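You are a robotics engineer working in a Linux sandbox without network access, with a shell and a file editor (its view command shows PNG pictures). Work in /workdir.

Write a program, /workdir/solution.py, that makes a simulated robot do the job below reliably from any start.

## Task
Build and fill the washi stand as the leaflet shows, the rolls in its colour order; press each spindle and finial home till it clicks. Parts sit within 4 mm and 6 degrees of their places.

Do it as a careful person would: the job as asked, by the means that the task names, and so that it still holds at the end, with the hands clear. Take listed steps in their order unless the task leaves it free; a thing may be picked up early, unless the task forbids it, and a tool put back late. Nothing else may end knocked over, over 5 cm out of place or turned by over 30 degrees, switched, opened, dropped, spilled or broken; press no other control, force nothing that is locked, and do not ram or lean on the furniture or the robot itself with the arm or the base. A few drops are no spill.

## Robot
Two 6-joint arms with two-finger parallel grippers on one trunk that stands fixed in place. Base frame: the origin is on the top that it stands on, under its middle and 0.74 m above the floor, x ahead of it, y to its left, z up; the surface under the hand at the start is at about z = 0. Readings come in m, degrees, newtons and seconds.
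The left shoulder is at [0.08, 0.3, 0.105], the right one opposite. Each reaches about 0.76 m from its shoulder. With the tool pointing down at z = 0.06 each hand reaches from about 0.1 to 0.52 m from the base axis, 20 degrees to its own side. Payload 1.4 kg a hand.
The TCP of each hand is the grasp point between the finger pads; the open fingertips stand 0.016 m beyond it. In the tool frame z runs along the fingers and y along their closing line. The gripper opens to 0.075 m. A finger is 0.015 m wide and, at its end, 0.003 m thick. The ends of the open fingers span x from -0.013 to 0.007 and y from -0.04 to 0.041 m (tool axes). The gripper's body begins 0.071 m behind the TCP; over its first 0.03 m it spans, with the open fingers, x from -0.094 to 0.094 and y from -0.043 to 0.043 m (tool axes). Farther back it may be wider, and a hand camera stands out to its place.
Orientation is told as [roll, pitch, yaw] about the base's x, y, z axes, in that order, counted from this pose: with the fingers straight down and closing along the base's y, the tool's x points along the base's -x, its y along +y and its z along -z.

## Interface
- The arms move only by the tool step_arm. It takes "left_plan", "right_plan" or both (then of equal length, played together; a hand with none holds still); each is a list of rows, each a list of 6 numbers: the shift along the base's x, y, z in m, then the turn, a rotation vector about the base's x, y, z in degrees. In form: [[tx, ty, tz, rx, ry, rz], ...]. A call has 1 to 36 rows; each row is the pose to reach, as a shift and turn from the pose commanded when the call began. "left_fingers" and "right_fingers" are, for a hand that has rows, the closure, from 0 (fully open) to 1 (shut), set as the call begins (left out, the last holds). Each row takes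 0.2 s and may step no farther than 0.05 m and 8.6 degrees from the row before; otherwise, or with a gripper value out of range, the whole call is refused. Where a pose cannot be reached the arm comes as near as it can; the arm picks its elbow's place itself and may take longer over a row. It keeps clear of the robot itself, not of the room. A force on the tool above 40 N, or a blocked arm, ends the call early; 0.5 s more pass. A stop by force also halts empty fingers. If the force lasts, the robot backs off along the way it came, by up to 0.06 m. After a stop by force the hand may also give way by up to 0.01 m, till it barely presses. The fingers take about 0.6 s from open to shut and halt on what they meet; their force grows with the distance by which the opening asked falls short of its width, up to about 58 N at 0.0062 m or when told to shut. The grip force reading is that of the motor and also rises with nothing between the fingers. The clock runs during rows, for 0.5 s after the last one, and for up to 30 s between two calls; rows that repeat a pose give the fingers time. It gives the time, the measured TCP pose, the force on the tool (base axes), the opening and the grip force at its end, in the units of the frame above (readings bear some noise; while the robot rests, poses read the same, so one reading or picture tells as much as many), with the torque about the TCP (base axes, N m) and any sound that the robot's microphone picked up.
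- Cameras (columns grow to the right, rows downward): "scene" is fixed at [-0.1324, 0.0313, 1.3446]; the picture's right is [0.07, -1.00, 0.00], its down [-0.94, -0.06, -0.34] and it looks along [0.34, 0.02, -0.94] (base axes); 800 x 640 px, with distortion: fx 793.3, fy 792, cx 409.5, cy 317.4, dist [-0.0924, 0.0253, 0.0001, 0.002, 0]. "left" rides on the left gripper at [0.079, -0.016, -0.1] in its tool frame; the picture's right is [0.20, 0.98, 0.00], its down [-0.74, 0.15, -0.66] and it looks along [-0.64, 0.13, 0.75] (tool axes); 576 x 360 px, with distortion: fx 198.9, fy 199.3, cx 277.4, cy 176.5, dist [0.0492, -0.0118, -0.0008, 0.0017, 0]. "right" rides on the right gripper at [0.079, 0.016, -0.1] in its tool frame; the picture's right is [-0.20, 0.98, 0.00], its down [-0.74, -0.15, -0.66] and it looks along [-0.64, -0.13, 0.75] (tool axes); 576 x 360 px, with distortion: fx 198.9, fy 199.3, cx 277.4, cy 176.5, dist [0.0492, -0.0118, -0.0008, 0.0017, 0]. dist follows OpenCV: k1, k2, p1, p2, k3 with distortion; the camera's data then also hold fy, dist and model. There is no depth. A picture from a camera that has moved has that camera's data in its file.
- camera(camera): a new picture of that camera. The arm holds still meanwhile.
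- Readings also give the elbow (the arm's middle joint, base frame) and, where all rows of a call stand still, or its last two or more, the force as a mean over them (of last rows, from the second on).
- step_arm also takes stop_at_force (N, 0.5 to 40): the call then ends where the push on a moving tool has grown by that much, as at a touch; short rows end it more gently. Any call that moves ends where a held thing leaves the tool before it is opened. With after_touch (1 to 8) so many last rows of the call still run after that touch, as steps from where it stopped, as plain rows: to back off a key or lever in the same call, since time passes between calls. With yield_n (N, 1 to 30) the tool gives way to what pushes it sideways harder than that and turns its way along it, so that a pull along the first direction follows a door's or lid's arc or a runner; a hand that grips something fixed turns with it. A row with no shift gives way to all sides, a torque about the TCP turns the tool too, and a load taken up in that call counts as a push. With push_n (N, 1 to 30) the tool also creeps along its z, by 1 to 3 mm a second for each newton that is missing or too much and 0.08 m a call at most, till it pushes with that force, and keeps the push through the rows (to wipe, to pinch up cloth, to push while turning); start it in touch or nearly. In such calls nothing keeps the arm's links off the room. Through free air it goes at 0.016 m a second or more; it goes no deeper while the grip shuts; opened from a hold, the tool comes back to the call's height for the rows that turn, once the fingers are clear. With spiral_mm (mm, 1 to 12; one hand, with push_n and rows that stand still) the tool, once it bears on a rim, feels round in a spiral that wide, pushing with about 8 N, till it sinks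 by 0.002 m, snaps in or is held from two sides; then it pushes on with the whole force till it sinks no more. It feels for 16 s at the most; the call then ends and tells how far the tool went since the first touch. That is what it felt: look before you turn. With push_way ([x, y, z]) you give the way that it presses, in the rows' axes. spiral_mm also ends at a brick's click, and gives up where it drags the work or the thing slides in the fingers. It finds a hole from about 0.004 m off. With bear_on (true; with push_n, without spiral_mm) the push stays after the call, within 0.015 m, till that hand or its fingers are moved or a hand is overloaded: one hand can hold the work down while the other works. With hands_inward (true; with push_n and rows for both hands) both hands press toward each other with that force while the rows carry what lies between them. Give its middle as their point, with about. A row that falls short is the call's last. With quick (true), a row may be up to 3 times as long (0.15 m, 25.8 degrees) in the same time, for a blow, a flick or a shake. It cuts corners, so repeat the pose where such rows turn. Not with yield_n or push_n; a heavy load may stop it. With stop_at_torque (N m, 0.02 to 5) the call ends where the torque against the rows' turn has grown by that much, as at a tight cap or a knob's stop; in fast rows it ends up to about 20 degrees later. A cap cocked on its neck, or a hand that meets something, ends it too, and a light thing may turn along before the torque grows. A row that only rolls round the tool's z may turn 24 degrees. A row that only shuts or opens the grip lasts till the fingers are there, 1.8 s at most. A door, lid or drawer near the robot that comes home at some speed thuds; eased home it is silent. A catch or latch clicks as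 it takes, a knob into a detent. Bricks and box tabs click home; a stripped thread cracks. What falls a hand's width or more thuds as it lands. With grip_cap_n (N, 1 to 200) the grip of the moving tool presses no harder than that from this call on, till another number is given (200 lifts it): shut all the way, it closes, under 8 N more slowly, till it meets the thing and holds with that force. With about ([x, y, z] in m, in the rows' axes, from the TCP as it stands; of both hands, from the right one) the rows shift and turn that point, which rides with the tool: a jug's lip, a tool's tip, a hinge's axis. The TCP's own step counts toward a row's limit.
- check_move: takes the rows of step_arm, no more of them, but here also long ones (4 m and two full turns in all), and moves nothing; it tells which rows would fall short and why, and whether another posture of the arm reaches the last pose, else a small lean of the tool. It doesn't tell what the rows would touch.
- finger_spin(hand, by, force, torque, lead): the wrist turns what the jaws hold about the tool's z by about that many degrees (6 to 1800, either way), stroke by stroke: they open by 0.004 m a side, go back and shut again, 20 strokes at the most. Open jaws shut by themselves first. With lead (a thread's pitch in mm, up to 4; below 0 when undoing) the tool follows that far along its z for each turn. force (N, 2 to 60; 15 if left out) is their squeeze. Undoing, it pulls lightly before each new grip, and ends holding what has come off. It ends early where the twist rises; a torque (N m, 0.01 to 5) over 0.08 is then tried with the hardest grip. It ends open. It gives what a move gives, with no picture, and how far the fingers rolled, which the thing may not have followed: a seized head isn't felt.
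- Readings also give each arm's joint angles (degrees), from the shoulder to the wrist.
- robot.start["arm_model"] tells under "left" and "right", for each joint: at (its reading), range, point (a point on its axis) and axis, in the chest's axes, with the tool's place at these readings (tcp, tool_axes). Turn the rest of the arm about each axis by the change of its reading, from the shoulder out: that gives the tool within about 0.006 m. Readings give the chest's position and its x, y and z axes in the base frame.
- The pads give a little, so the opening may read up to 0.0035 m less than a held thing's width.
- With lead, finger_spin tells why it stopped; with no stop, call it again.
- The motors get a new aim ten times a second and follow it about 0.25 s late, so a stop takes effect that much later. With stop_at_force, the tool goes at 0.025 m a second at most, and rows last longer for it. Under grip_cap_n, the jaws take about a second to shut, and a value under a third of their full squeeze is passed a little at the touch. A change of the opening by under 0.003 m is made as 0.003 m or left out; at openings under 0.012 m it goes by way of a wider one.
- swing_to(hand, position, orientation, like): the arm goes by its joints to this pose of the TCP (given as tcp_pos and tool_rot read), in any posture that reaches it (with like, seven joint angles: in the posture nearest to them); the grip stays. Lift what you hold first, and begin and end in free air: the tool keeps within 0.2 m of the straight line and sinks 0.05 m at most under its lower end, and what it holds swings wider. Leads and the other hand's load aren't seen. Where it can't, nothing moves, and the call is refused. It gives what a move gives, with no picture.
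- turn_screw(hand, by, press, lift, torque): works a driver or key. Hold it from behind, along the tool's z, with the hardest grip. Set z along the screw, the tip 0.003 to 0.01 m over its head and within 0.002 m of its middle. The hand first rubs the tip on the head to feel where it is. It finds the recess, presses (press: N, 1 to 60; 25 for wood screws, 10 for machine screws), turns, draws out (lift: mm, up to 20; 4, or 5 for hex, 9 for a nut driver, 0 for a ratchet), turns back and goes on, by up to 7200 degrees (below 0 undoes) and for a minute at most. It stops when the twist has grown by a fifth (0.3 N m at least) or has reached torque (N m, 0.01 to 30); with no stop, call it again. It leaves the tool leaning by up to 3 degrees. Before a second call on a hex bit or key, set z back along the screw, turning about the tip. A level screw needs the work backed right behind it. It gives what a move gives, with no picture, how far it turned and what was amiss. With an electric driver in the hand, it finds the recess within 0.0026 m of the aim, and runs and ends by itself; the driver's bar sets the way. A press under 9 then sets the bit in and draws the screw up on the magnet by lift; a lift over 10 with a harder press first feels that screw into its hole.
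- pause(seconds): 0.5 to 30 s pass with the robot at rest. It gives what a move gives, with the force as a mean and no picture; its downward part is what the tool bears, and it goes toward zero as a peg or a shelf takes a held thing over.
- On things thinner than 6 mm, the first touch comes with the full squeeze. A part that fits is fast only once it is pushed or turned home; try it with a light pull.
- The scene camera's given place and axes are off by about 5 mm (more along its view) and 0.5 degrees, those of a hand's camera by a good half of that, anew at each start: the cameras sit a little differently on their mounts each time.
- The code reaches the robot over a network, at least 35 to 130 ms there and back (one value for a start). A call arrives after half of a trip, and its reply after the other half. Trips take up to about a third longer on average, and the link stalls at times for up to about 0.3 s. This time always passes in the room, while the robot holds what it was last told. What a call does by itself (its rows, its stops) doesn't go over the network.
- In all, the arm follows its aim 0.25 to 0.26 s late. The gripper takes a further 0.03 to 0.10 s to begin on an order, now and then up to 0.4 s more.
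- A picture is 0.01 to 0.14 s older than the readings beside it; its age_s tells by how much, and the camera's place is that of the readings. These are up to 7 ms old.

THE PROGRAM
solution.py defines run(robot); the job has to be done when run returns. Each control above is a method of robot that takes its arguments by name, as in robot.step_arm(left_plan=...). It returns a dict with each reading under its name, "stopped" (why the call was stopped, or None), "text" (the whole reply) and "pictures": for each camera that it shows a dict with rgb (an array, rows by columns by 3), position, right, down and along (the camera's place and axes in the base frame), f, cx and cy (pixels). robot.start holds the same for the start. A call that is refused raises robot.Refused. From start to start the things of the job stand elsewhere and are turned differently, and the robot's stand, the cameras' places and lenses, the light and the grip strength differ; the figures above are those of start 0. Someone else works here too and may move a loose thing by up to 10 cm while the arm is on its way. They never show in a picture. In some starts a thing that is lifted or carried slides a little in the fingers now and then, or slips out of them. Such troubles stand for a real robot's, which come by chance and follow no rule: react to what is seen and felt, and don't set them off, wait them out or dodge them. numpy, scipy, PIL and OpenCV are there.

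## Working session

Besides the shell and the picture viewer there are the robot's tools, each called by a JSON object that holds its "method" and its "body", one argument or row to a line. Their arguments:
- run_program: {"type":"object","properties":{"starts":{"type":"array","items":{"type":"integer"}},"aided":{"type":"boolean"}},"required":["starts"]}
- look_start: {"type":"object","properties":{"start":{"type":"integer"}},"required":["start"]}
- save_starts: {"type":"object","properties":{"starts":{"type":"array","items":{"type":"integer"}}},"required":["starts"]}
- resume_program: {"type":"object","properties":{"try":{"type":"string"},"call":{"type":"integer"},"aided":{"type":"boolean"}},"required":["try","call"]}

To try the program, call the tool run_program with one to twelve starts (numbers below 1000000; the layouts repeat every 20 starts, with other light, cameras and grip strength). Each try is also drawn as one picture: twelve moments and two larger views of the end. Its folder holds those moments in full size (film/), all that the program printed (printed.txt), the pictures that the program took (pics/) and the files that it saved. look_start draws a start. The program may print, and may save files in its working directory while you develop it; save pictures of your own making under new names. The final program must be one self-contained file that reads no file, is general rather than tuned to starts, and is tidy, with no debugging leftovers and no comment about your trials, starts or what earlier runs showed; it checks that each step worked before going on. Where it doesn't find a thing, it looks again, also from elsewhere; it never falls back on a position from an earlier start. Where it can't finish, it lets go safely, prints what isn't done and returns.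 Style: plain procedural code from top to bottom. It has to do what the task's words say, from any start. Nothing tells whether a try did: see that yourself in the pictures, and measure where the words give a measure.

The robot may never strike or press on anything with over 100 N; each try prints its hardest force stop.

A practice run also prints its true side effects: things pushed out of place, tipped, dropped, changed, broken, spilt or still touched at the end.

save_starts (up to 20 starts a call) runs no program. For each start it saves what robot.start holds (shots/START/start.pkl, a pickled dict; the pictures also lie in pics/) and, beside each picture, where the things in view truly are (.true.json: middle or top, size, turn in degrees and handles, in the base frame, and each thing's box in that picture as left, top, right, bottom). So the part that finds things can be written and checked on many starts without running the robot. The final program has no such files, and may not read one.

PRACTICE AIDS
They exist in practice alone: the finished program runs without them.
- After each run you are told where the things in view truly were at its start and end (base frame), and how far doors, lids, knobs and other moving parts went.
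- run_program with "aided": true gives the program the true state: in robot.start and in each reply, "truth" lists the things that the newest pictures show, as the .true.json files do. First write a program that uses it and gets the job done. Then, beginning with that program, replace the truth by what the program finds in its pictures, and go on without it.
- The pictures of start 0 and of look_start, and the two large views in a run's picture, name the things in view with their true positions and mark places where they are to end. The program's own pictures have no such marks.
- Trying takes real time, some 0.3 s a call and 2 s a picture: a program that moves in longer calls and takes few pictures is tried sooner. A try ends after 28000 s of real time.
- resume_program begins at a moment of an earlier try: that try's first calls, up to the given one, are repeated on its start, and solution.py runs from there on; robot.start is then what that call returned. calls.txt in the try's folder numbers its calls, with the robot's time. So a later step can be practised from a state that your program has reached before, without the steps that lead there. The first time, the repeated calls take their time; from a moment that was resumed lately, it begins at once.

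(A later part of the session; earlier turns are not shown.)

```bash
cd /workdir; ls -R src dev | head -50; wc -l src/*.py dev/*.py; cat src/10_geometry.py
```

```text
dev:
ba.py
cam.py
e2.py
errfit.py
fing.py
fing2.py
fit0.py
kin.py
t1.py

src:
10_geometry.py
20_edges.py
30_arms.py
  261 src/10_geometry.py
  213 src/20_edges.py
  119 src/30_arms.py
   93 dev/ba.py
   21 dev/cam.py
   30 dev/e2.py
   23 dev/errfit.py
   15 dev/fing.py
   66 dev/fing2.py
   57 dev/fit0.py
   65 dev/kin.py
   17 dev/t1.py
  980 total
"""Build and fill the washi tape stand.

The scene camera finds the board and the loose parts.  Each hand camera is fitted to the
edges of the board and the stand, which also teaches the program how far the arm's readings
are off.  Every part is then looked at, picked, measured in the fingers, steered over its
seat by eye, put on and checked.  Units are metres, radians where not said otherwise;
poses are 4 x 4 matrices.
"""
import cv2
import numpy as np
from scipy.spatial import ConvexHull
from scipy.spatial.transform import Rotation

# ---------------------------------------------------------------- the job and its things

SPINDLES = ['short', 'medium', 'tall']          # from the robot's left to its right
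ROLLS = {'short': ['pink', 'red'],              # the leaflet's colour order, bottom first
         'medium': ['orange', 'yellow', 'green'],
         'tall': ['teal', 'blue', 'purple', 'black', 'white']}
FINIALS = {'short': 'finial 1', 'medium': 'finial 2', 'tall': 'finial 3'}

MAT_TOP, RACK_TOP, BASE_TOP = 0.007, 0.023, 0.029
BOARD_HALF, RACK_HALF, BASE_HALF = (0.16, 0.34), (0.0225, 0.105), (0.042, 0.12)
MAT_RIM, RACK_AHEAD, BASE_AHEAD, LEAFLET_AHEAD = 0.0047, 0.105, -0.075, 0.172
HOLE_AT = {'short': 0.078, 'medium': 0.0, 'tall': -0.078}
TENON_R = {'short': 0.005, 'medium': 0.0065, 'tall': 0.008}
BODY = {'short': 0.036, 'medium': 0.051, 'tall': 0.081}
TENON, STUD, STUD_R, SPINDLE_R = 0.015, 0.008, 0.005, 0.0127
ROLL_R, ROLL_BORE, ROLL_H = 0.0214, 0.0145, 0.015
FINIAL_R, FINIAL_H = 0.017, 0.023

# Each part is turned about its z axis.  Sections: (from z, to z, radius there, radius there).
SECTIONS = {'roll': [(-ROLL_H / 2, ROLL_H / 2, ROLL_R, ROLL_R)],
            'finial': [(0, 0.016, FINIAL_R, FINIAL_R), (0.016, FINIAL_H, FINIAL_R, 0.008)]}
for size in SPINDLES:
    SECTIONS[size] = [(-TENON, 0, TENON_R[size], TENON_R[size]),
                      (0, BODY[size], SPINDLE_R, SPINDLE_R),
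                      (BODY[size], BODY[size] + STUD, STUD_R, STUD_R)]

# ---------------------------------------------------------------- the robot

SIDE = {'left': 1, 'right': -1}
UPPER_ARM, FOREARM, WRIST, HAND, CRANK, ELBOW_BEND = 0.264, 0.2522, 0.0741, 0.1662, 0.044, 0.2403
JOINT_LOW = np.radians([-148, -88, 2, -88, -88, -118])
JOINT_HIGH = np.radians([148, 118, 175, 88, 88, 118])
FULL_OPENING = 0.075
TOOL_DOWN = np.diag([-1.0, 1.0, -1.0])
# A finger's outline as its camera sees it, in the tool frame with y counted from the pad.
FINGER_FRONT = np.array([(6.2, 1.8, 19), (6.2, 7.5, -11.3), (6.2, 24, -50.5)]) / 1000
FINGER_BACK = np.array([(-5, -0.5, 16), (-52, 2.2, -36.5)]) / 1000

UP = np.array([0.0, 0.0, 1.0])


class Failed(Exception):
    """A step did not work; the text says why."""


# ---------------------------------------------------------------- poses

def unit(v):
    return v / (np.linalg.norm(v, axis=-1, keepdims=True) + 1e-12)


def turn(vector):
    vector = np.array(vector, float)
    return Rotation.from_rotvec(vector.reshape(-1, 3)).as_matrix().reshape(vector.shape + (3,))


def turn_of(matrix):
    return Rotation.from_matrix(matrix[..., :3, :3]).as_rotvec()


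def spin(axis, angle):
    return turn(np.multiply.outer(angle, np.eye(3)[axis]))


def frame(position, axes=np.eye(3)):
    position, axes = np.asarray(position, float), np.asarray(axes, float)
    pose = np.zeros(np.broadcast_shapes(position.shape[:-1], axes.shape[:-2]) + (4, 4))
    pose[..., :3, :3], pose[..., :3, 3], pose[..., 3, 3] = axes, position, 1
    return pose


def frame_along(position, axis):
    x = unit(np.cross(axis, [0, 1, 0] if abs(axis[1]) < 0.8 else [1, 0, 0]))
    return frame(position, np.column_stack([x, np.cross(unit(axis), x), unit(axis)]))


def inverse(pose):
    return np.linalg.inv(pose)


def place(pose, points):
    """Points given in a frame (or in a stack of frames), in the world."""
    points = np.asarray(points, float)
    if pose.ndim == 2:
        return points @ pose[:3, :3].T + pose[:3, 3]
    return points @ np.swapaxes(pose[..., :3, :3], -1, -2) + pose[..., None, :3, 3]


def raised(pose, height):
    return frame(np.multiply.outer(height, UP)) @ pose


def nudge(step, pivot):
    """The motion that turns by step[:3] about the pivot and then shifts by step[3:]."""
    axes = turn(step[:3])
    return frame(pivot - axes @ pivot + step[3:], axes)


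def difference(pose, other):
    """The step that nudges the other pose, about its own origin, onto this one."""
    return np.r_[turn_of(pose[:3, :3] @ other[:3, :3].T), pose[:3, 3] - other[:3, 3]]


def tool_axes(heading, tilt):
    """Fingers down, camera behind them; then tilted so that they point along the heading."""
    return spin(2, heading) @ spin(1, -np.asarray(tilt, float)) @ TOOL_DOWN


# ---------------------------------------------------------------- arm kinematics

def arm_chain(hand, joints):
    """The tool's pose, and the shoulder, elbow and the two wrist points."""
    swing, shoulder, elbow, pitch, yaw, roll = np.moveaxis(joints, -1, 0)
    plane = spin(2, swing)
    points = [np.array([0.06, 0.3 * SIDE[hand], 0.105]) + 0.02 * plane[..., 0]]
    for length, slope in [(UPPER_ARM, shoulder), (FOREARM, shoulder + elbow - ELBOW_BEND),
                          (WRIST, shoulder + elbow + pitch)]:
        link = plane @ spin(1, slope)
        points.append(points[-1] + length * link[..., 2])
    axes = link @ spin(0, -yaw) @ spin(2, roll)
    tool = frame(points[-1] + HAND * axes[..., 2] + CRANK * axes[..., 0], axes)
    return tool, np.stack(points, -2)


def arm_joints(hand, tool):
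    """Joint angles for a tool pose; the elbow comes out straight where it is too far."""
    x, z = tool[..., :3, 0], tool[..., :3, 2]
    wrist = tool[..., :3, 3] - HAND * z - CRANK * x - [0.06, 0.3 * SIDE[hand], 0.105]
    swing = np.arctan2(wrist[..., 1], wrist[..., 0])
    plane = spin(2, swing)
    yaw = np.arcsin(np.clip((z * plane[..., 1]).sum(-1), -1, 1))
    slope = np.arctan2((z * plane[..., 0]).sum(-1), z[..., 2]) % (2 * np.pi)
    out = np.hypot(wrist[..., 0], wrist[..., 1]) - 0.02 - WRIST * np.sin(slope)
    up = wrist[..., 2] - WRIST * np.cos(slope)
    bend = np.arccos(np.clip((out**2 + up**2 - UPPER_ARM**2 - FOREARM**2)
                             / (2 * UPPER_ARM * FOREARM), -1, 1))
    shoulder = np.arctan2(out, up) - np.arctan2(FOREARM * np.sin(bend),
                                                UPPER_ARM + FOREARM * np.cos(bend))
    unrolled = (plane @ spin(1, slope))[..., 0]
    roll = np.arctan2((x * np.cross(z, unrolled)).sum(-1), (x * unrolled).sum(-1))
    elbow = bend + ELBOW_BEND
    return np.stack([swing, shoulder, elbow, slope - shoulder - elbow, yaw, roll], -1)


def joint_room(joints):
    """Degrees left to the nearest joint limit or to a nearly straight elbow."""
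    room = np.minimum(joints - JOINT_LOW, JOINT_HIGH - joints).min(-1)
    return np.degrees(np.minimum(room, joints[..., 2] - ELBOW_BEND - 0.3))


# ---------------------------------------------------------------- solids
# A solid is ('hull', planes) or ('tube', pose, from z, to z, radius, bore radius).

def hull(points):
    return ('hull', np.unique(ConvexHull(points).equations.round(9), axis=0))


def box(pose, low, high):
    return hull(place(pose, [(x, y, z) for x in (low[0], high[0]) for y in (low[1], high[1])
                             for z in (low[2], high[2])]))


def slab(pose, half, top):
    return box(pose, (-half[0], -half[1], -0.05), (half[0], half[1], top))


def rod(start, end, radius):
    return ('tube', frame_along(start, end - start), 0, np.linalg.norm(end - start), radius, 0)


def kind_of(name):
    return name if name in SPINDLES else 'finial' if name in FINIALS.values() else 'roll'


def part_solids(name, pose):
    bore = ROLL_BORE if kind_of(name) == 'roll' else 0
    solids = []
    for z0, z1, r0, r1 in SECTIONS[kind_of(name)]:
        steps = 1 if r0 == r1 else 3
        for k in range(1, steps + 1):
            solids.append(('tube', pose, z0, z0 + (z1 - z0) * k / steps,
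                           r0 + (r1 - r0) * k / steps, bore))
    return solids


def distance_to(points, solids):
    """For each point, how far it lies outside the nearest solid (never too much)."""
    nearest = np.full(points.shape[:-1], 1.0)
    for solid in solids:
        if solid[0] == 'hull':
            gap = (points @ solid[1][:, :3].T + solid[1][:, 3]).max(-1)
        else:
            _, pose, z0, z1, radius, _ = solid
            local = (points - pose[:3, 3]) @ pose[:3, :3]
            across = np.hypot(local[..., 0], local[..., 1]) - radius
            along = np.maximum(z0 - local[..., 2], local[..., 2] - z1)
            gap = np.where((across > 0) & (along > 0), np.hypot(across, along),
                           np.maximum(across, along))
        nearest = np.minimum(nearest, gap)
    return nearest


def stretch_within(start, way, radius):
    """From where to where rays run within a radius of the z axis."""
    a = (way[:, :2]**2).sum(1) + 1e-12
    middle = -(start[:, :2] * way[:, :2]).sum(1) / a
    half = np.sqrt(np.maximum(middle**2 - ((start[:, :2]**2).sum(1) - radius**2) / a, 0))
    return middle - half, middle + half


def hidden(points, eye, solids, grow):
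    """Which points the solids, grown by so much, hide from the eye."""
    covered = np.zeros(len(points), bool)
    for solid in solids:
        if solid[0] == 'hull':
            outside = points @ solid[1][:, :3].T + solid[1][:, 3] - grow
            rate = (eye - points) @ solid[1][:, :3].T + 1e-12
            enter = np.where(rate < 0, -outside / rate, 0).max(1, initial=0)
            leave = np.where(rate > 0, -outside / rate, 1).min(1, initial=1)
            covered |= enter < leave
            continue
        _, pose, z0, z1, radius, bore = solid
        start, way = (points - pose[:3, 3]) @ pose[:3, :3], (eye - points) @ pose[:3, :3]
        ends = (np.array([[z0 - grow], [z1 + grow]]) - start[:, 2]) / (way[:, 2] + 1e-12)
        first, last = stretch_within(start, way, radius + grow)
        enter = np.maximum(np.maximum(ends.min(0), first), 0)
        leave = np.minimum(np.minimum(ends.max(0), last), 1)
        first, last = stretch_within(start, way, max(bore - grow, 0) if bore else 0)
        covered |= (enter < leave) & ((enter < first) | (leave > last))
    return covered


def gripper_pieces(opening):
    """Corners of the convex pieces of fingers and palm, in the tool frame."""
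    tip = [(6.5, 0, 19), (6.5, 2.5, 19), (-5, 0, 16), (-5, 2.5, 16)]
    middle = [(6.5, 0, -11), (6.5, 7.5, -11), (-28, 0, -11), (-28, 4, -11)]
    knee = [(6.5, 0, -51), (6.5, 25, -51), (-64, 0, -51), (-64, 12, -51)]
    root = [(6.5, 0, -70), (6.5, 25, -70), (-94, 0, -66), (-94, 20, -66)]
    pieces = [(np.array(a + b) / 1000 + [0, opening / 2, 0]) * [1, side, 1] for side in (1, -1)
              for a, b in [(tip, middle), (middle, knee), (knee, root)]]
    palm = [(x, y, z) for x in (-94, 6.5) for y in (-47, 47) for z in (-59, -105)]
    return pieces + [np.array(palm) / 1000]


def gripper_solids(tool, opening):
    return [hull(place(tool, piece)) for piece in gripper_pieces(opening)]
```

```bash
cd /workdir; cat src/20_edges.py; cat src/30_arms.py
```

```text
# ---------------------------------------------------------------- outlines
# An outline is an array of rows: a point on an edge and the step to the next such point.

def line(start, end):
    start, end = np.asarray(start, float), np.asarray(end, float)
    count = max(int(np.linalg.norm(end - start) / 0.0015), 2)
    points = start + np.outer((np.arange(count) + 0.5) / count, end - start)
    return np.stack([points, np.tile((end - start) / count, (count, 1))], 1)


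def circle(centre, radius):
    count = max(int(radius * 5000), 16)
    angle = np.arange(count) * 2 * np.pi / count
    out = radius * np.column_stack([np.cos(angle), np.sin(angle), 0 * angle])
    return np.stack([out + centre, np.cross(UP, out) * 2 * np.pi / count], 1)


def rectangle(half, height):
    corners = [(x * half[0], y * half[1], height) for x, y in [(1, 1), (-1, 1), (-1, -1), (1, -1)]]
    return np.vstack([line(corners[k - 1], corners[k]) for k in range(4)])


def carried(pose, outline):
    return np.stack([place(pose, outline[:, 0]), outline[:, 1] @ pose[:3, :3].T], 1)


def part_outline(name, pose, eye):
    """The rims of a part, and its flanks as they stand out when seen from the eye."""
    eye = place(inverse(pose), eye)
    toward = unit(eye * [1, 1, 0])
    edges, rims = [], set()
    for z0, z1, r0, r1 in SECTIONS[kind_of(name)]:
        rims |= {(z0, r0), (z1, r1)}
        graze = (r0 + (r1 - r0) * (eye[2] - z0) / (z1 - z0)) / (np.hypot(*eye[:2]) + 1e-9)
        for side in (1, -1) if abs(graze) < 1 else ():
            out = graze * toward + side * np.sqrt(1 - graze**2) * np.cross(UP, toward)
            edges.append(line(r0 * out + z0 * UP, r1 * out + z1 * UP))
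    if kind_of(name) == 'roll':
        rims.add((np.sign(eye[2]) * ROLL_H / 2, ROLL_BORE))
    return carried(pose, np.vstack(edges + [circle(z * UP, r) for z, r in sorted(rims)]))


def board_outline(board):
    mat = rectangle(np.subtract(BOARD_HALF, MAT_RIM), MAT_TOP)
    rack = carried(frame([RACK_AHEAD, 0, 0]), rectangle(RACK_HALF, RACK_TOP))
    return carried(board, np.vstack([mat, rack]))


def base_outline(base):
    holes = [circle([0, HOLE_AT[size], BASE_TOP], TENON_R[size] + 0.0002) for size in SPINDLES]
    return carried(base, np.vstack([rectangle(BASE_HALF, BASE_TOP)] + holes))


# ---------------------------------------------------------------- pictures

def make_view(picture):
    """A picture with its camera's pose, smoothed colours and the direction of its edges."""
    left, _, right = np.linalg.svd(np.column_stack(
        [picture['right'], picture['down'], picture['along']]))
    image = cv2.GaussianBlur(picture['rgb'].astype(np.float32), (0, 0), 0.6)
    du, dv = cv2.Sobel(image, -1, 1, 0) / 8, cv2.Sobel(image, -1, 0, 1) / 8
    uu, uv, vv = (du * du).sum(-1), (du * dv).sum(-1), (dv * dv).sum(-1)
    strength = np.sqrt(uu + vv) / (np.linalg.norm(image, axis=-1) + 60)
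    weight = np.minimum(strength / 0.05, 1) / (uu + vv + 1e-6)
    return {'camera': frame(picture['position'], left @ right), 'image': image,
            'grain': np.dstack([(uu - vv) * weight, 2 * uv * weight]), 'blockers': [],
            'focal': np.array([picture['f'], picture.get('fy', picture['f'])]),
            'centre': np.array([picture['cx'], picture['cy']]),
            'lens': np.array(picture.get('dist', np.zeros(5)), float)}


def project(view, points):
    local = (points - view['camera'][:3, 3]) @ view['camera'][:3, :3]
    x, y = np.moveaxis(local[..., :2] / np.maximum(local[..., 2:], 1e-3), -1, 0)
    k1, k2, p1, p2, k3 = view['lens']
    r2 = np.minimum(x * x + y * y, 3.2)
    gain = 1 + k1 * r2 + k2 * r2**2 + k3 * r2**3
    bent = np.stack([x * gain + 2 * p1 * x * y + p2 * (r2 + 2 * x * x),
                     y * gain + 2 * p2 * x * y + p1 * (r2 + 2 * y * y)], -1)
    return bent * view['focal'] + view['centre']


def point_at(view, pixel, height):
    """Where the ray through a pixel meets a level plane."""
    flat = (np.asarray(pixel, float) - view['centre']) / view['focal']
    straight = cv2.undistortPoints(flat.reshape(1, 1, 2), np.eye(3), view['lens']).ravel()
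    ray, eye = view['camera'][:3, :3] @ np.r_[straight, 1], view['camera'][:3, 3]
    return eye + ray * (height - eye[2]) / min(ray[2], -1e-3)


def in_picture(view, points):
    pixels, (height, width) = project(view, points), view['image'].shape[:2]
    ahead = (points - view['camera'][:3, 3]) @ view['camera'][:3, 2] > 0.02
    return ahead & (pixels > 3).all(-1) & (pixels < (width - 4, height - 4)).all(-1)


def sample(image, pixels):
    """The image's values at a table of pixel positions."""
    pixels = pixels.astype(np.float32)
    return cv2.remap(image, pixels[..., 0], pixels[..., 1], cv2.INTER_LINEAR,
                     borderMode=cv2.BORDER_REPLICATE)


def visible_edges(view, outline, solids, gap=0.0015):
    """The stretches of an outline that can be seen, thinned to a point every few pixels."""
    outline = outline[in_picture(view, outline[:, 0])]
    pixels = project(view, outline[:, 0])
    length = np.linalg.norm(project(view, outline[:, 0] + outline[:, 1]) - pixels, axis=1)
    outline = outline[np.diff(np.floor(np.cumsum(np.minimum(length / 2.5, 1))), prepend=0) > 0]
    eye = view['camera'][:3, 3]
    return outline[~hidden(outline[:, 0], eye, solids, -0.0002)
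                   & ~hidden(outline[:, 0], eye, view['blockers'], gap)]


def linearise(view, edges, pivot):
    """Pixels and normals of edge points, and how the pixels follow a nudge about the pivot."""
    points = edges[:, 0]
    pixels = project(view, points)
    along = unit(project(view, points + 0.1 * edges[:, 1]) - pixels)
    motions = [np.cross(axis, points - pivot) for axis in np.eye(3)] + list(np.eye(3))
    slopes = [(project(view, points + 1e-5 * motion) - pixels) / 1e-5 for motion in motions]
    return pixels, along[:, ::-1] * [-1, 1], np.stack(slopes, -1)


def edge_offsets(view, pixels, normals, reach):
    """How far along each normal the picture has an edge, and how plain that edge is."""
    steps = np.arange(-reach - 1, reach + 1.01, 0.5)
    across = pixels[:, None] + steps[:, None] * normals[:, None]
    along = normals[:, None, ::-1] * [1, -1]
    colours = sum(sample(view['image'], across + k * along) for k in (-1, 0, 1)) / 3
    change = np.linalg.norm(colours[:, 2:] - colours[:, :-2], axis=-1)
    change /= np.linalg.norm(colours, axis=-1).mean(1, keepdims=True) + 60
    inner = change[:, 1:-1]
    peaks = (inner >= change[:, :-2]) & (inner >= change[:, 2:])
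    merit = peaks * np.minimum(inner, 0.12) * np.exp(-(steps[2:-2] / (0.85 * reach))**2)
    best, rows = merit.argmax(1), np.arange(len(pixels))
    before, top, after = (change[rows, best + k] for k in range(3))
    between = 0.25 * np.clip((before - after) / np.minimum(before - 2 * top + after, -1e-9), -1, 1)
    return steps[best + 2] + between, np.clip((top * peaks.any(1) - 0.015) / 0.04, 0, 1)


def rough_fit(view, edges, pivot, spread):
    """Search the nudges within the spread for the one that lays most edges on the picture's."""
    pixels, normals, slopes = linearise(view, edges[::len(edges) // 400 + 1], pivot)
    wanted = np.column_stack([normals[:, 0]**2 - normals[:, 1]**2, 2 * normals.prod(1)])
    slopes = slopes @ np.linalg.cholesky(spread)
    span = np.sqrt((slopes**2).sum((1, 2)).mean())
    chance = np.random.default_rng(0)
    tries = np.vstack([np.zeros(6), 1.2 * chance.normal(size=(int(min(100 * span**1.5, 8000)), 6))])
    for stage in range(6):
        blur = np.clip(span * 0.25 * 0.7**stage, 0.7, 2.5)
        grain = cv2.GaussianBlur(view['grain'], (0, 0), blur)
        moved = pixels + (tries @ slopes.reshape(-1, 6).T).reshape(len(tries), -1, 2)
        merit = (sample(grain, moved) * wanted).sum(-1).mean(1) - 0.002 * (tries**2).sum(1)
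        best = tries[np.argsort(-merit)[:20]]
        scatter = 0.4 * 0.65**stage * chance.normal(size=(600, 6))
        tries = np.vstack([best, np.repeat(best, 30, 0) + scatter])
    return np.linalg.cholesky(spread) @ best[0]


def fit(view, edges_after, pivot, spread):
    """Nudge a model, within a spread (a covariance), till its edges lie on the picture's.

    edges_after(motion) gives the model's visible edges after a motion.  The result has that
    motion, its step, what the picture tells about the step (an information matrix), the
    number of edge points and the share of them that the picture bears out.
    """
    step, edges = np.zeros(6), edges_after(np.eye(4))
    result = {'motion': np.eye(4), 'step': step, 'told': np.zeros((6, 6)), 'count': 0, 'share': 0}
    if len(edges) < 12:
        return result
    step = rough_fit(view, edges, pivot, spread)
    for reach in (2.5, 1.5):
        start = nudge(step, pivot)
        edges = edges_after(start)
        if len(edges) < 12:
            return result
        edges = carried(inverse(start), edges)
        for _ in range(4):
            moved = carried(nudge(step, pivot), edges)
            pixels, normals, slopes = linearise(view, moved, pivot + step[3:])
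            offsets, plain = edge_offsets(view, pixels, normals, reach)
            weights = plain / (1 + (offsets / (0.45 * reach))**2)**2
            rows = np.einsum('nik,ni->nk', slopes, normals)
            told = rows.T @ (weights[:, None] * rows)
            step = np.linalg.solve(told + np.linalg.inv(spread),
                                   told @ step + rows.T @ (weights * offsets))
    return {'motion': nudge(step, pivot), 'step': step, 'told': told, 'count': len(edges),
            'share': np.mean((plain > 0.3) & (np.abs(offsets) < 0.8))}


def spread_of(degrees, millimetres, axes=np.eye(3)):
    """A covariance of turns and shifts about and along the given axes."""
    spread = np.zeros((6, 6))
    spread[:3, :3] = axes @ np.diag(np.radians(np.broadcast_to(degrees, 3))**2) @ axes.T
    spread[3:, 3:] = axes @ np.diag((np.broadcast_to(millimetres, 3) / 1000)**2) @ axes.T
    return spread


def middle_of(name, pose):
    sections = SECTIONS[kind_of(name)]
    return place(pose, UP * (sections[0][0] + sections[-1][1]) / 2)


def fit_part(view, name, pose, spread, solids, gap=0.0015, pivot=None):
    """Fit one part among other solids; the result also has its pose."""
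    def edges_after(motion):
        outline = part_outline(name, motion @ pose, view['camera'][:3, 3])
        return visible_edges(view, outline, part_solids(name, motion @ pose) + solids, gap)
    result = fit(view, edges_after, middle_of(name, pose) if pivot is None else pivot, spread)
    return dict(result, pose=result['motion'] @ pose)


# ---------------------------------------------------------------- what is known

world = {'board': None, 'base': None, 'parts': {}, 'fitted': []}
arms = {}

# An arm's errors: joint zeros, tool turn and shift, foot shift and sag, which stay, and the
# play of the joints and the tool, which changes with every move.
LASTING = np.r_[np.radians([1, 1.5, 1.5, 2.5, 2.5, 2.5, 0.4, 0.4, 0.4]), [0.008] * 6, 0.02, 0.02]
PASSING = np.r_[np.radians([0.13, 0.08, 0.08, 0.12, 0.15, 0.2]), [0.0005] * 3]


def take_readings(reply):
    for hand in SIDE:
        if hand + '_tcp_pos' not in reply:
            continue
        axes = Rotation.from_euler('xyz', reply[hand + '_tool_rot'], degrees=True).as_matrix()
        read = frame(reply[hand + '_tcp_pos'], axes @ TOOL_DOWN)
        joints = arm_joints(hand, read)
        arm = arms.setdefault(hand, {
            'joints': joints, 'errors': np.zeros(len(LASTING) + len(PASSING)),
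            'doubt': np.diag(np.r_[LASTING, PASSING]**2), 'mount': None, 'holds': None})
        kept = np.ones(len(arm['errors']))
        kept[len(LASTING):] = np.exp(-np.abs(joints - arm['joints']).max() / 0.1 - 0.05)
        fresh = (1 - kept**2) * np.r_[LASTING, PASSING]**2
        arm.update(read=read, joints=joints, opening=reply[hand + '_width'],
                   errors=arm['errors'] * kept,
                   doubt=arm['doubt'] * np.outer(kept, kept) + np.diag(fresh))
    return reply


def true_tool(hand, joints=None, errors=None):
    """Where the tool truly is when the joints read like this (left out: now)."""
    joints = arms[hand]['joints'] if joints is None else joints
    errors = arms[hand]['errors'] if errors is None else errors
    zeros, twist, shift, foot, sag, play, slack = np.split(errors, [6, 9, 12, 15, 17, 23])
    points = arm_chain(hand, joints)[1]
    levers = np.linalg.norm(points[-1, :2] - points[:2, :2], axis=1) - 0.25
    tool = arm_chain(hand, joints + zeros + play + np.r_[0, sag * levers, 0, 0, 0])[0]
    return frame(foot + slack) @ tool @ frame(shift, turn(twist))


def joints_for(hand, tool):
    """The joint readings at which the tool truly has this pose."""
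    read = tool @ inverse(true_tool(hand)) @ arms[hand]['read']
    for _ in range(3):
        read = tool @ inverse(true_tool(hand, arm_joints(hand, read))) @ read
    return arm_joints(hand, read)


def seat_of(size):
    """The pose of a spindle that is home in the base."""
    return world['base'] @ frame([0, HOLE_AT[size], BASE_TOP])


def held_parts():
    return [arm['holds'][0] for arm in arms.values() if arm['holds']]


def table_solids(but=()):
    """The board with its rack, the base and the parts that are not in a hand."""
    solids = [slab(world['board'], BOARD_HALF, MAT_TOP), slab(world['base'], BASE_HALF, BASE_TOP),
              slab(world['board'] @ frame([RACK_AHEAD, 0, 0]), RACK_HALF, RACK_TOP)]
    for name, pose in world['parts'].items():
        if name not in but and name not in held_parts():
            solids += part_solids(name, pose)
    return solids


def fit_mount(view, hand):
    """The camera's true pose on the tool, from the outline of the fingers in its picture."""
    given = inverse(arms[hand]['read']) @ view['camera']
    chains = [(chain + [0, arms[hand]['opening'] / 2, 0]) * [1, side, 1]
              for side in (1, -1) for chain in (FINGER_FRONT, FINGER_BACK)]
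    outline = np.vstack([line(a, b)[2:-2] for chain in chains for a, b in zip(chain, chain[1:])])
    result = fit(dict(view, camera=given), lambda motion: carried(motion, outline),
                 given[:3, 3], spread_of(0.3, 3))
    return inverse(result['motion']) @ given, result['share']


def settle_view(view, hand):
    """Fit a hand camera's picture to the board and the stand, and learn from the misfit."""
    arm = arms[hand]

    def aim():
        view['tool'] = true_tool(hand)
        view['camera'] = view['tool'] @ arm['mount']
        view['blockers'] = gripper_solids(view['tool'], arm['opening'])
        if arm['holds']:
            view['blockers'] += part_solids(arm['holds'][0], view['tool'] @ arm['holds'][1])

    aim()
    tool, eye = view['tool'], view['camera'][:3, 3]
    slopes = np.column_stack([difference(true_tool(hand, errors=arm['errors'] + 1e-5 * row), tool)
                              for row in np.eye(len(arm['errors']))]) / 1e-5
    spread = slopes @ arm['doubt'] @ slopes.T
    outline = np.vstack([board_outline(world['board']), base_outline(world['base'])]
                        + [part_outline(size, world['parts'][size], eye) for size in SPINDLES
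                           if size in world['fitted']])
    solids = table_solids()

    def edges_after(motion):
        back = inverse(motion)
        moved = dict(view, camera=back @ view['camera'], blockers=[])
        edges = carried(motion, visible_edges(moved, outline, solids))
        return edges[~hidden(edges[:, 0], eye, view['blockers'], 0.0015)]

    result = fit(view, edges_after, tool[:3, 3], spread)
    view['settled'] = result['share'] > 0.5 and result['count'] > 60
    view['result'] = result
    if view['settled']:
        step = difference(inverse(result['motion']) @ tool, tool)
        gain = arm['doubt'] @ slopes.T @ np.linalg.inv(spread)
        left_over = np.linalg.inv(np.linalg.inv(spread) + result['told'] / 2)
        arm['errors'] = arm['errors'] + gain @ step
        arm['doubt'] = arm['doubt'] - gain @ (spread - left_over) @ gain.T
        aim()
    return view
```

```bash
cd /workdir; cat dev/kin.py; cat dev/t1.py; cat dev/cam.py; cat shots/0/pics/000_scene.true.json | head -c 3000
```

```text
import numpy as np, cv2, pickle, time
from scipy.spatial.transform import Rotation as Rot
DOWN = np.diag([-1.0, 1.0, -1.0])
SIDE = {'left': 1, 'right': -1}
L1, L2, L3, L4, OFF, BEND = 0.264, 0.2522, 0.0741, 0.1662, 0.044, np.radians(13.77)
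def rot(v): return Rot.from_rotvec(v).as_matrix()
def rvec(R): return Rot.from_matrix(R).as_rotvec()
def Rz(d): return rot([0,0,np.radians(d)])
def Ry(d): return rot([0,np.radians(d),0])
def Rx(d): return rot([np.radians(d),0,0])
def tool(head, tilt, lean=0): return Rz(head) @ Rx(lean) @ Ry(-tilt) @ DOWN
def pose(r, h):
    return np.array(r[h+'_tcp_pos']), Rot.from_euler('xyz', r[h+'_tool_rot'], degrees=True).as_matrix() @ DOWN
def ik(h, p, R):
    """q: heading, shoulder, elbow, wrist pitch, wrist yaw, roll (deg); nan if out of reach"""
    w = p - L4*R[:,2] - OFF*R[:,0] - [0.06, 0.3*SIDE[h], 0.105]
    a = np.arctan2(w[1], w[0])
    e = np.array([np.cos(a), np.sin(a), 0]); n = np.array([-np.sin(a), np.cos(a), 0])
    z = R[:,2]
    yaw = np.arcsin(np.clip(z@n,-1,1)); link = np.arctan2(z@e, z[2]) % (2*np.pi)
    r = np.hypot(w[0], w[1]) - 0.02 - L3*np.sin(link); hh = w[2] - L3*np.cos(link)
    c = (r*r+hh*hh-L1*L1-L2*L2)/(2*L1*L2)
    if abs(c) > 1: return np.full(6, np.nan)
    el = np.arccos(c); sh = np.arctan2(r, hh) - np.arctan2(L2*np.sin(el), L1+L2*np.cos(el))
    x0 = np.cos(link)*e - np.sin(link)*np.array([0,0,1.])
    roll = np.arctan2(R[:,0] @ np.cross(z, x0), R[:,0] @ x0)
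    return np.degrees([a, sh, el+BEND, link-sh-el-BEND, yaw, roll])
def fk(h, q):
    a, sh, el, wp, yaw, roll = np.radians(q)
    A = rot([0,0,a]); link = sh+el+wp
    d = lambda t: np.array([np.sin(t), 0, np.cos(t)])
    w = np.array([0.02,0,0]) + L1*d(sh) + L2*d(sh+el-BEND) + L3*d(link)
    R = A @ rot([0,link,0]) @ rot([-yaw,0,0]) @ rot([0,0,roll])
    return A@w + [0.06, 0.3*SIDE[h], 0.105] + L4*R[:,2] + OFF*R[:,0], R
LO = np.array([-148,-88,2,-88,-88,-118.]); HI = np.array([148,118,175,88,88,118.])
def margin(q): return -99 if np.isnan(q[0]) else min((q-LO).min(), (HI-q).min())
S = {'r': None, 'log': []}
def call(robot, name, **kw):
    r = getattr(robot, name)(**kw)
    if 't' in r: S['r'] = r
    return r
def rows_to(p0, R0, poses):
    return [[*map(float, p-p0), *map(float, np.degrees(rvec(R@R0.T)))] for p,R in poses]
def go(robot, h, p, R, joint=True, step=0.035, **kw):
    p = np.array(p, float)
    p0, R0 = pose(S['r'], h)
    q0, q1 = ik(h,p0,R0), ik(h,p,R)
    assert margin(q1) > 0, (p, q1)
    n = 1
    while True:
        if joint: ps = [fk(h, q0+(q1-q0)*k/n) for k in range(n+1)]
        else: ps = [(p0+(p-p0)*k/n, rot(rvec(R@R0.T)*k/n)@R0) for k in range(n+1)]
        if all(np.linalg.norm(a[0]-b[0])<=step and np.linalg.norm(rvec(a[1]@b[1].T))<np.radians(8) for a,b in zip(ps,ps[1:])): break
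        n += 1
    for i in range(0, n, 36):
        r = call(robot, 'step_arm', **{h+'_plan': rows_to(*ps[i], ps[i+1:i+37])}, **kw)
        if r['stopped']: print('stopped', r['stopped']); break
    return r
def grip(robot, h, c, **kw):
    return call(robot, 'step_arm', **{h+'_plan': [[0]*6], h+'_fingers': c}, **kw)
def snap(robot, cam, tag=''):
    r = robot.camera(camera=cam)
    S['log'].append(dict(tag=tag, cam=cam, pic=r['pictures'][cam], truth=r.get('truth'), r={k:v for k,v in S['r'].items() if k not in('pictures','truth')}))
    return r['pictures'][cam]
def save(): pickle.dump(S['log'], open('log.pkl','wb'))
import pickle,time,sys,glob
for f in sorted(glob.glob('/workdir/src/[123]*.py')): exec(open(f).read())
np.set_printoptions(precision=2,suppress=True,linewidth=160)
L=pickle.load(open('runs/004_start4/log.pkl','rb'))
O=pickle.load(open('runs/004_start4/poses.pkl','rb'))
world['board']=frame([0.37,-0.05,0]); world['base']=frame([0.295,-0.05,0])
k=0
for l in L:
    if l['cam']=='scene' or l['tag']=='grip': continue
    take_readings(l['r']); h=l['cam']; t=time.time(); v=make_view(l['pic'])
    if l['tag']!='view':
        m,sh=fit_mount(v,h); print(h,l['tag'],m[:3,3]*1000,np.degrees(turn_of(m[:3,:3]@(inverse(arms[h]['read'])@v['camera'])[:3,:3].T)),sh,time.time()-t)
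        if l['tag']=='open': arms[h]['mount']=m
        continue
    settle_view(v,h); r=v['result']; o=O[k]; k+=1
    d=difference(v['camera'],frame(*o['cp']))
    print(h,r['count'],round(r['share'],2),'step',np.degrees(r['step'][:3]),r['step'][3:]*1000,'vs BA',np.degrees(d[:3]),d[3:]*1000,round(time.time()-t,2))
import numpy as np, cv2
def cam_of(pic):
    R = np.array([pic['right'], pic['down'], pic['along']], float).T
    u,_,vt = np.linalg.svd(R)
    return np.array(pic['position'], float), u@vt
def proj(pic, P, cp=None):
    c, R = cp if cp is not None else cam_of(pic)
    X = (np.asarray(P,float)-c)@R
    z = np.maximum(X[...,2],1e-3); x=X[...,0]/z; y=X[...,1]/z
    k1,k2,p1,p2,k3 = pic['dist']; r2=np.minimum(x*x+y*y,3.5)
    s = 1+k1*r2+k2*r2*r2+k3*r2**3
    return np.stack([pic['f']*(x*s+2*p1*x*y+p2*(r2+2*x*x))+pic['cx'], pic['fy']*(y*s+p1*(r2+2*y*y)+2*p2*x*y)+pic['cy']],-1)
def rect(pic, c, z, hx, hy, mm, cp=None):
    xs = c[0]+np.arange(hx,-hx,-mm); ys = c[1]+np.arange(hy,-hy,-mm)
    P = np.stack(list(np.meshgrid(xs,ys,indexing='ij'))+[np.full((len(xs),len(ys)),z)],-1)
    uv = proj(pic,P,cp).astype(np.float32)
    return cv2.remap(pic['rgb'],uv[...,0],uv[...,1],cv2.INTER_CUBIC)
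def grid(ims,n):
    ims=list(ims)
    while len(ims)%n: ims.append(ims[0]*0)
    return np.vstack([np.hstack(ims[i:i+n]) for i in range(0,len(ims),n)])[:,:,::-1]
{"time_s": 0.0, "things": [{"name": "pink washi roll", "centre": [0.393, 0.138, 0.015], "size": [0.042, 0.042, 0.015], "yaw": 109.0, "tilt": 0, "foot_top_z": [0.007, 0.022], "box": [361, 287, 385, 312]}, {"name": "red washi roll", "centre": [0.471, 0.395, 0.013], "size": [0.042, 0.042, 0.015], "yaw": 11.0, "tilt": 16, "foot_top_z": [-0.001, 0.027]}, {"name": "orange washi roll", "centre": [0.357, -0.281, 0.015], "size": [0.042, 0.042, 0.015], "yaw": 11.0, "tilt": 0, "foot_top_z": [0.007, 0.022], "box": [590, 323, 616, 347]}, {"name": "yellow washi roll", "centre": [0.27, 0.222, 0.015], "size": [0.042, 0.042, 0.015], "yaw": 132.0, "tilt": 0, "foot_top_z": [0.007, 0.022], "box": [307, 348, 331, 374]}, {"name": "green washi roll", "centre": [0.494, -0.128, 0.015], "size": [0.042, 0.042, 0.015], "yaw": -5.0, "tilt": 0, "foot_top_z": [0.007, 0.022], "box": [508, 247, 532, 272]}, {"name": "teal washi roll", "centre": [0.398, -0.024, 0.015], "size": [0.042, 0.042, 0.015], "yaw": -98.0, "tilt": 0, "foot_top_z": [0.007, 0.022], "box": [449, 291, 474, 316]}, {"name": "blue washi roll", "centre": [0.196, 0.231, 0.012], "size": [0.042, 0.042, 0.015], "yaw": -16.0, "tilt": 12, "foot_top_z": [-0.001, 0.024], "box": [297, 389, 322, 414]}, {"name": "purple washi roll", "centre": [0.171, -0.037, 0.008], "size": [0.042, 0.042, 0.015], "yaw": -93.0, "tilt": 0, "foot_top_z": [0.0, 0.015], "box": [449, 414, 475, 441]}, {"name": "black washi roll", "centre": [0.273, -0.295, 0.013], "size": [0.042, 0.042, 0.015], "yaw": 31.0, "tilt": 17, "foot_top_z": [-0.002, 0.029], "box": [598, 368, 624, 393]}, {"name": "white washi roll", "centre":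 [0.459, 0.241, 0.015], "size": [0.042, 0.042, 0.015], "yaw": -8.0, "tilt": 0, "foot_top_z": [0.007, 0.022], "box": [308, 251, 332, 275]}, {"name": "short beech spindle", "centre": [0.433, -0.133, 0.02], "size": [0.026, 0.026, 0.059], "yaw": -89.0, "tilt": 90, "foot_top_z": [0.007, 0.033], "box": [512, 275, 532, 303]}, {"name": "walnut finial", "centre": [0.237, 0.409, 0.012], "size": [0.035, 0.033, 0.023], "yaw": -144.0, "tilt": 0, "foot_top_z": [0.0, 0.023], "box": [202, 365, 217, 383]}, {"name": "medium beech spindle", "centre": [0.375, 0.254, 0.02], "size": [0.026, 0.026, 0.074], "yaw": -164.0, "tilt": 90, "foot_top_z": [0.007, 0.033], "box": [287, 294, 328, 312]}, {"name": "walnut finial", "centre": [0.109, -0.116, 0.012], "size": [0.035, 0.033, 0.023], "yaw": 28.0, "tilt": 0, "foot_top_z": [0.0, 0.023], "box": [496, 456, 517, 477]}, {"name": "tall beech spindle", "centre": [0.475, 0.05, 0.06], "size": [0.026, 0.026, 0.104], "yaw": 90.0, "tilt": 0, "foot_top_z": [0.008, 0.112], "box": [417, 236, 432, 267]}, {"name": "walnut finial", "centre": [0.37, -0.111, 0.019], "size": [0.035, 0.033, 0.023], "yaw": 83.0, "tilt": 0, "foot_top_z": [0.007, 0.03], "box": [499, 311, 519, 332]}]}
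```

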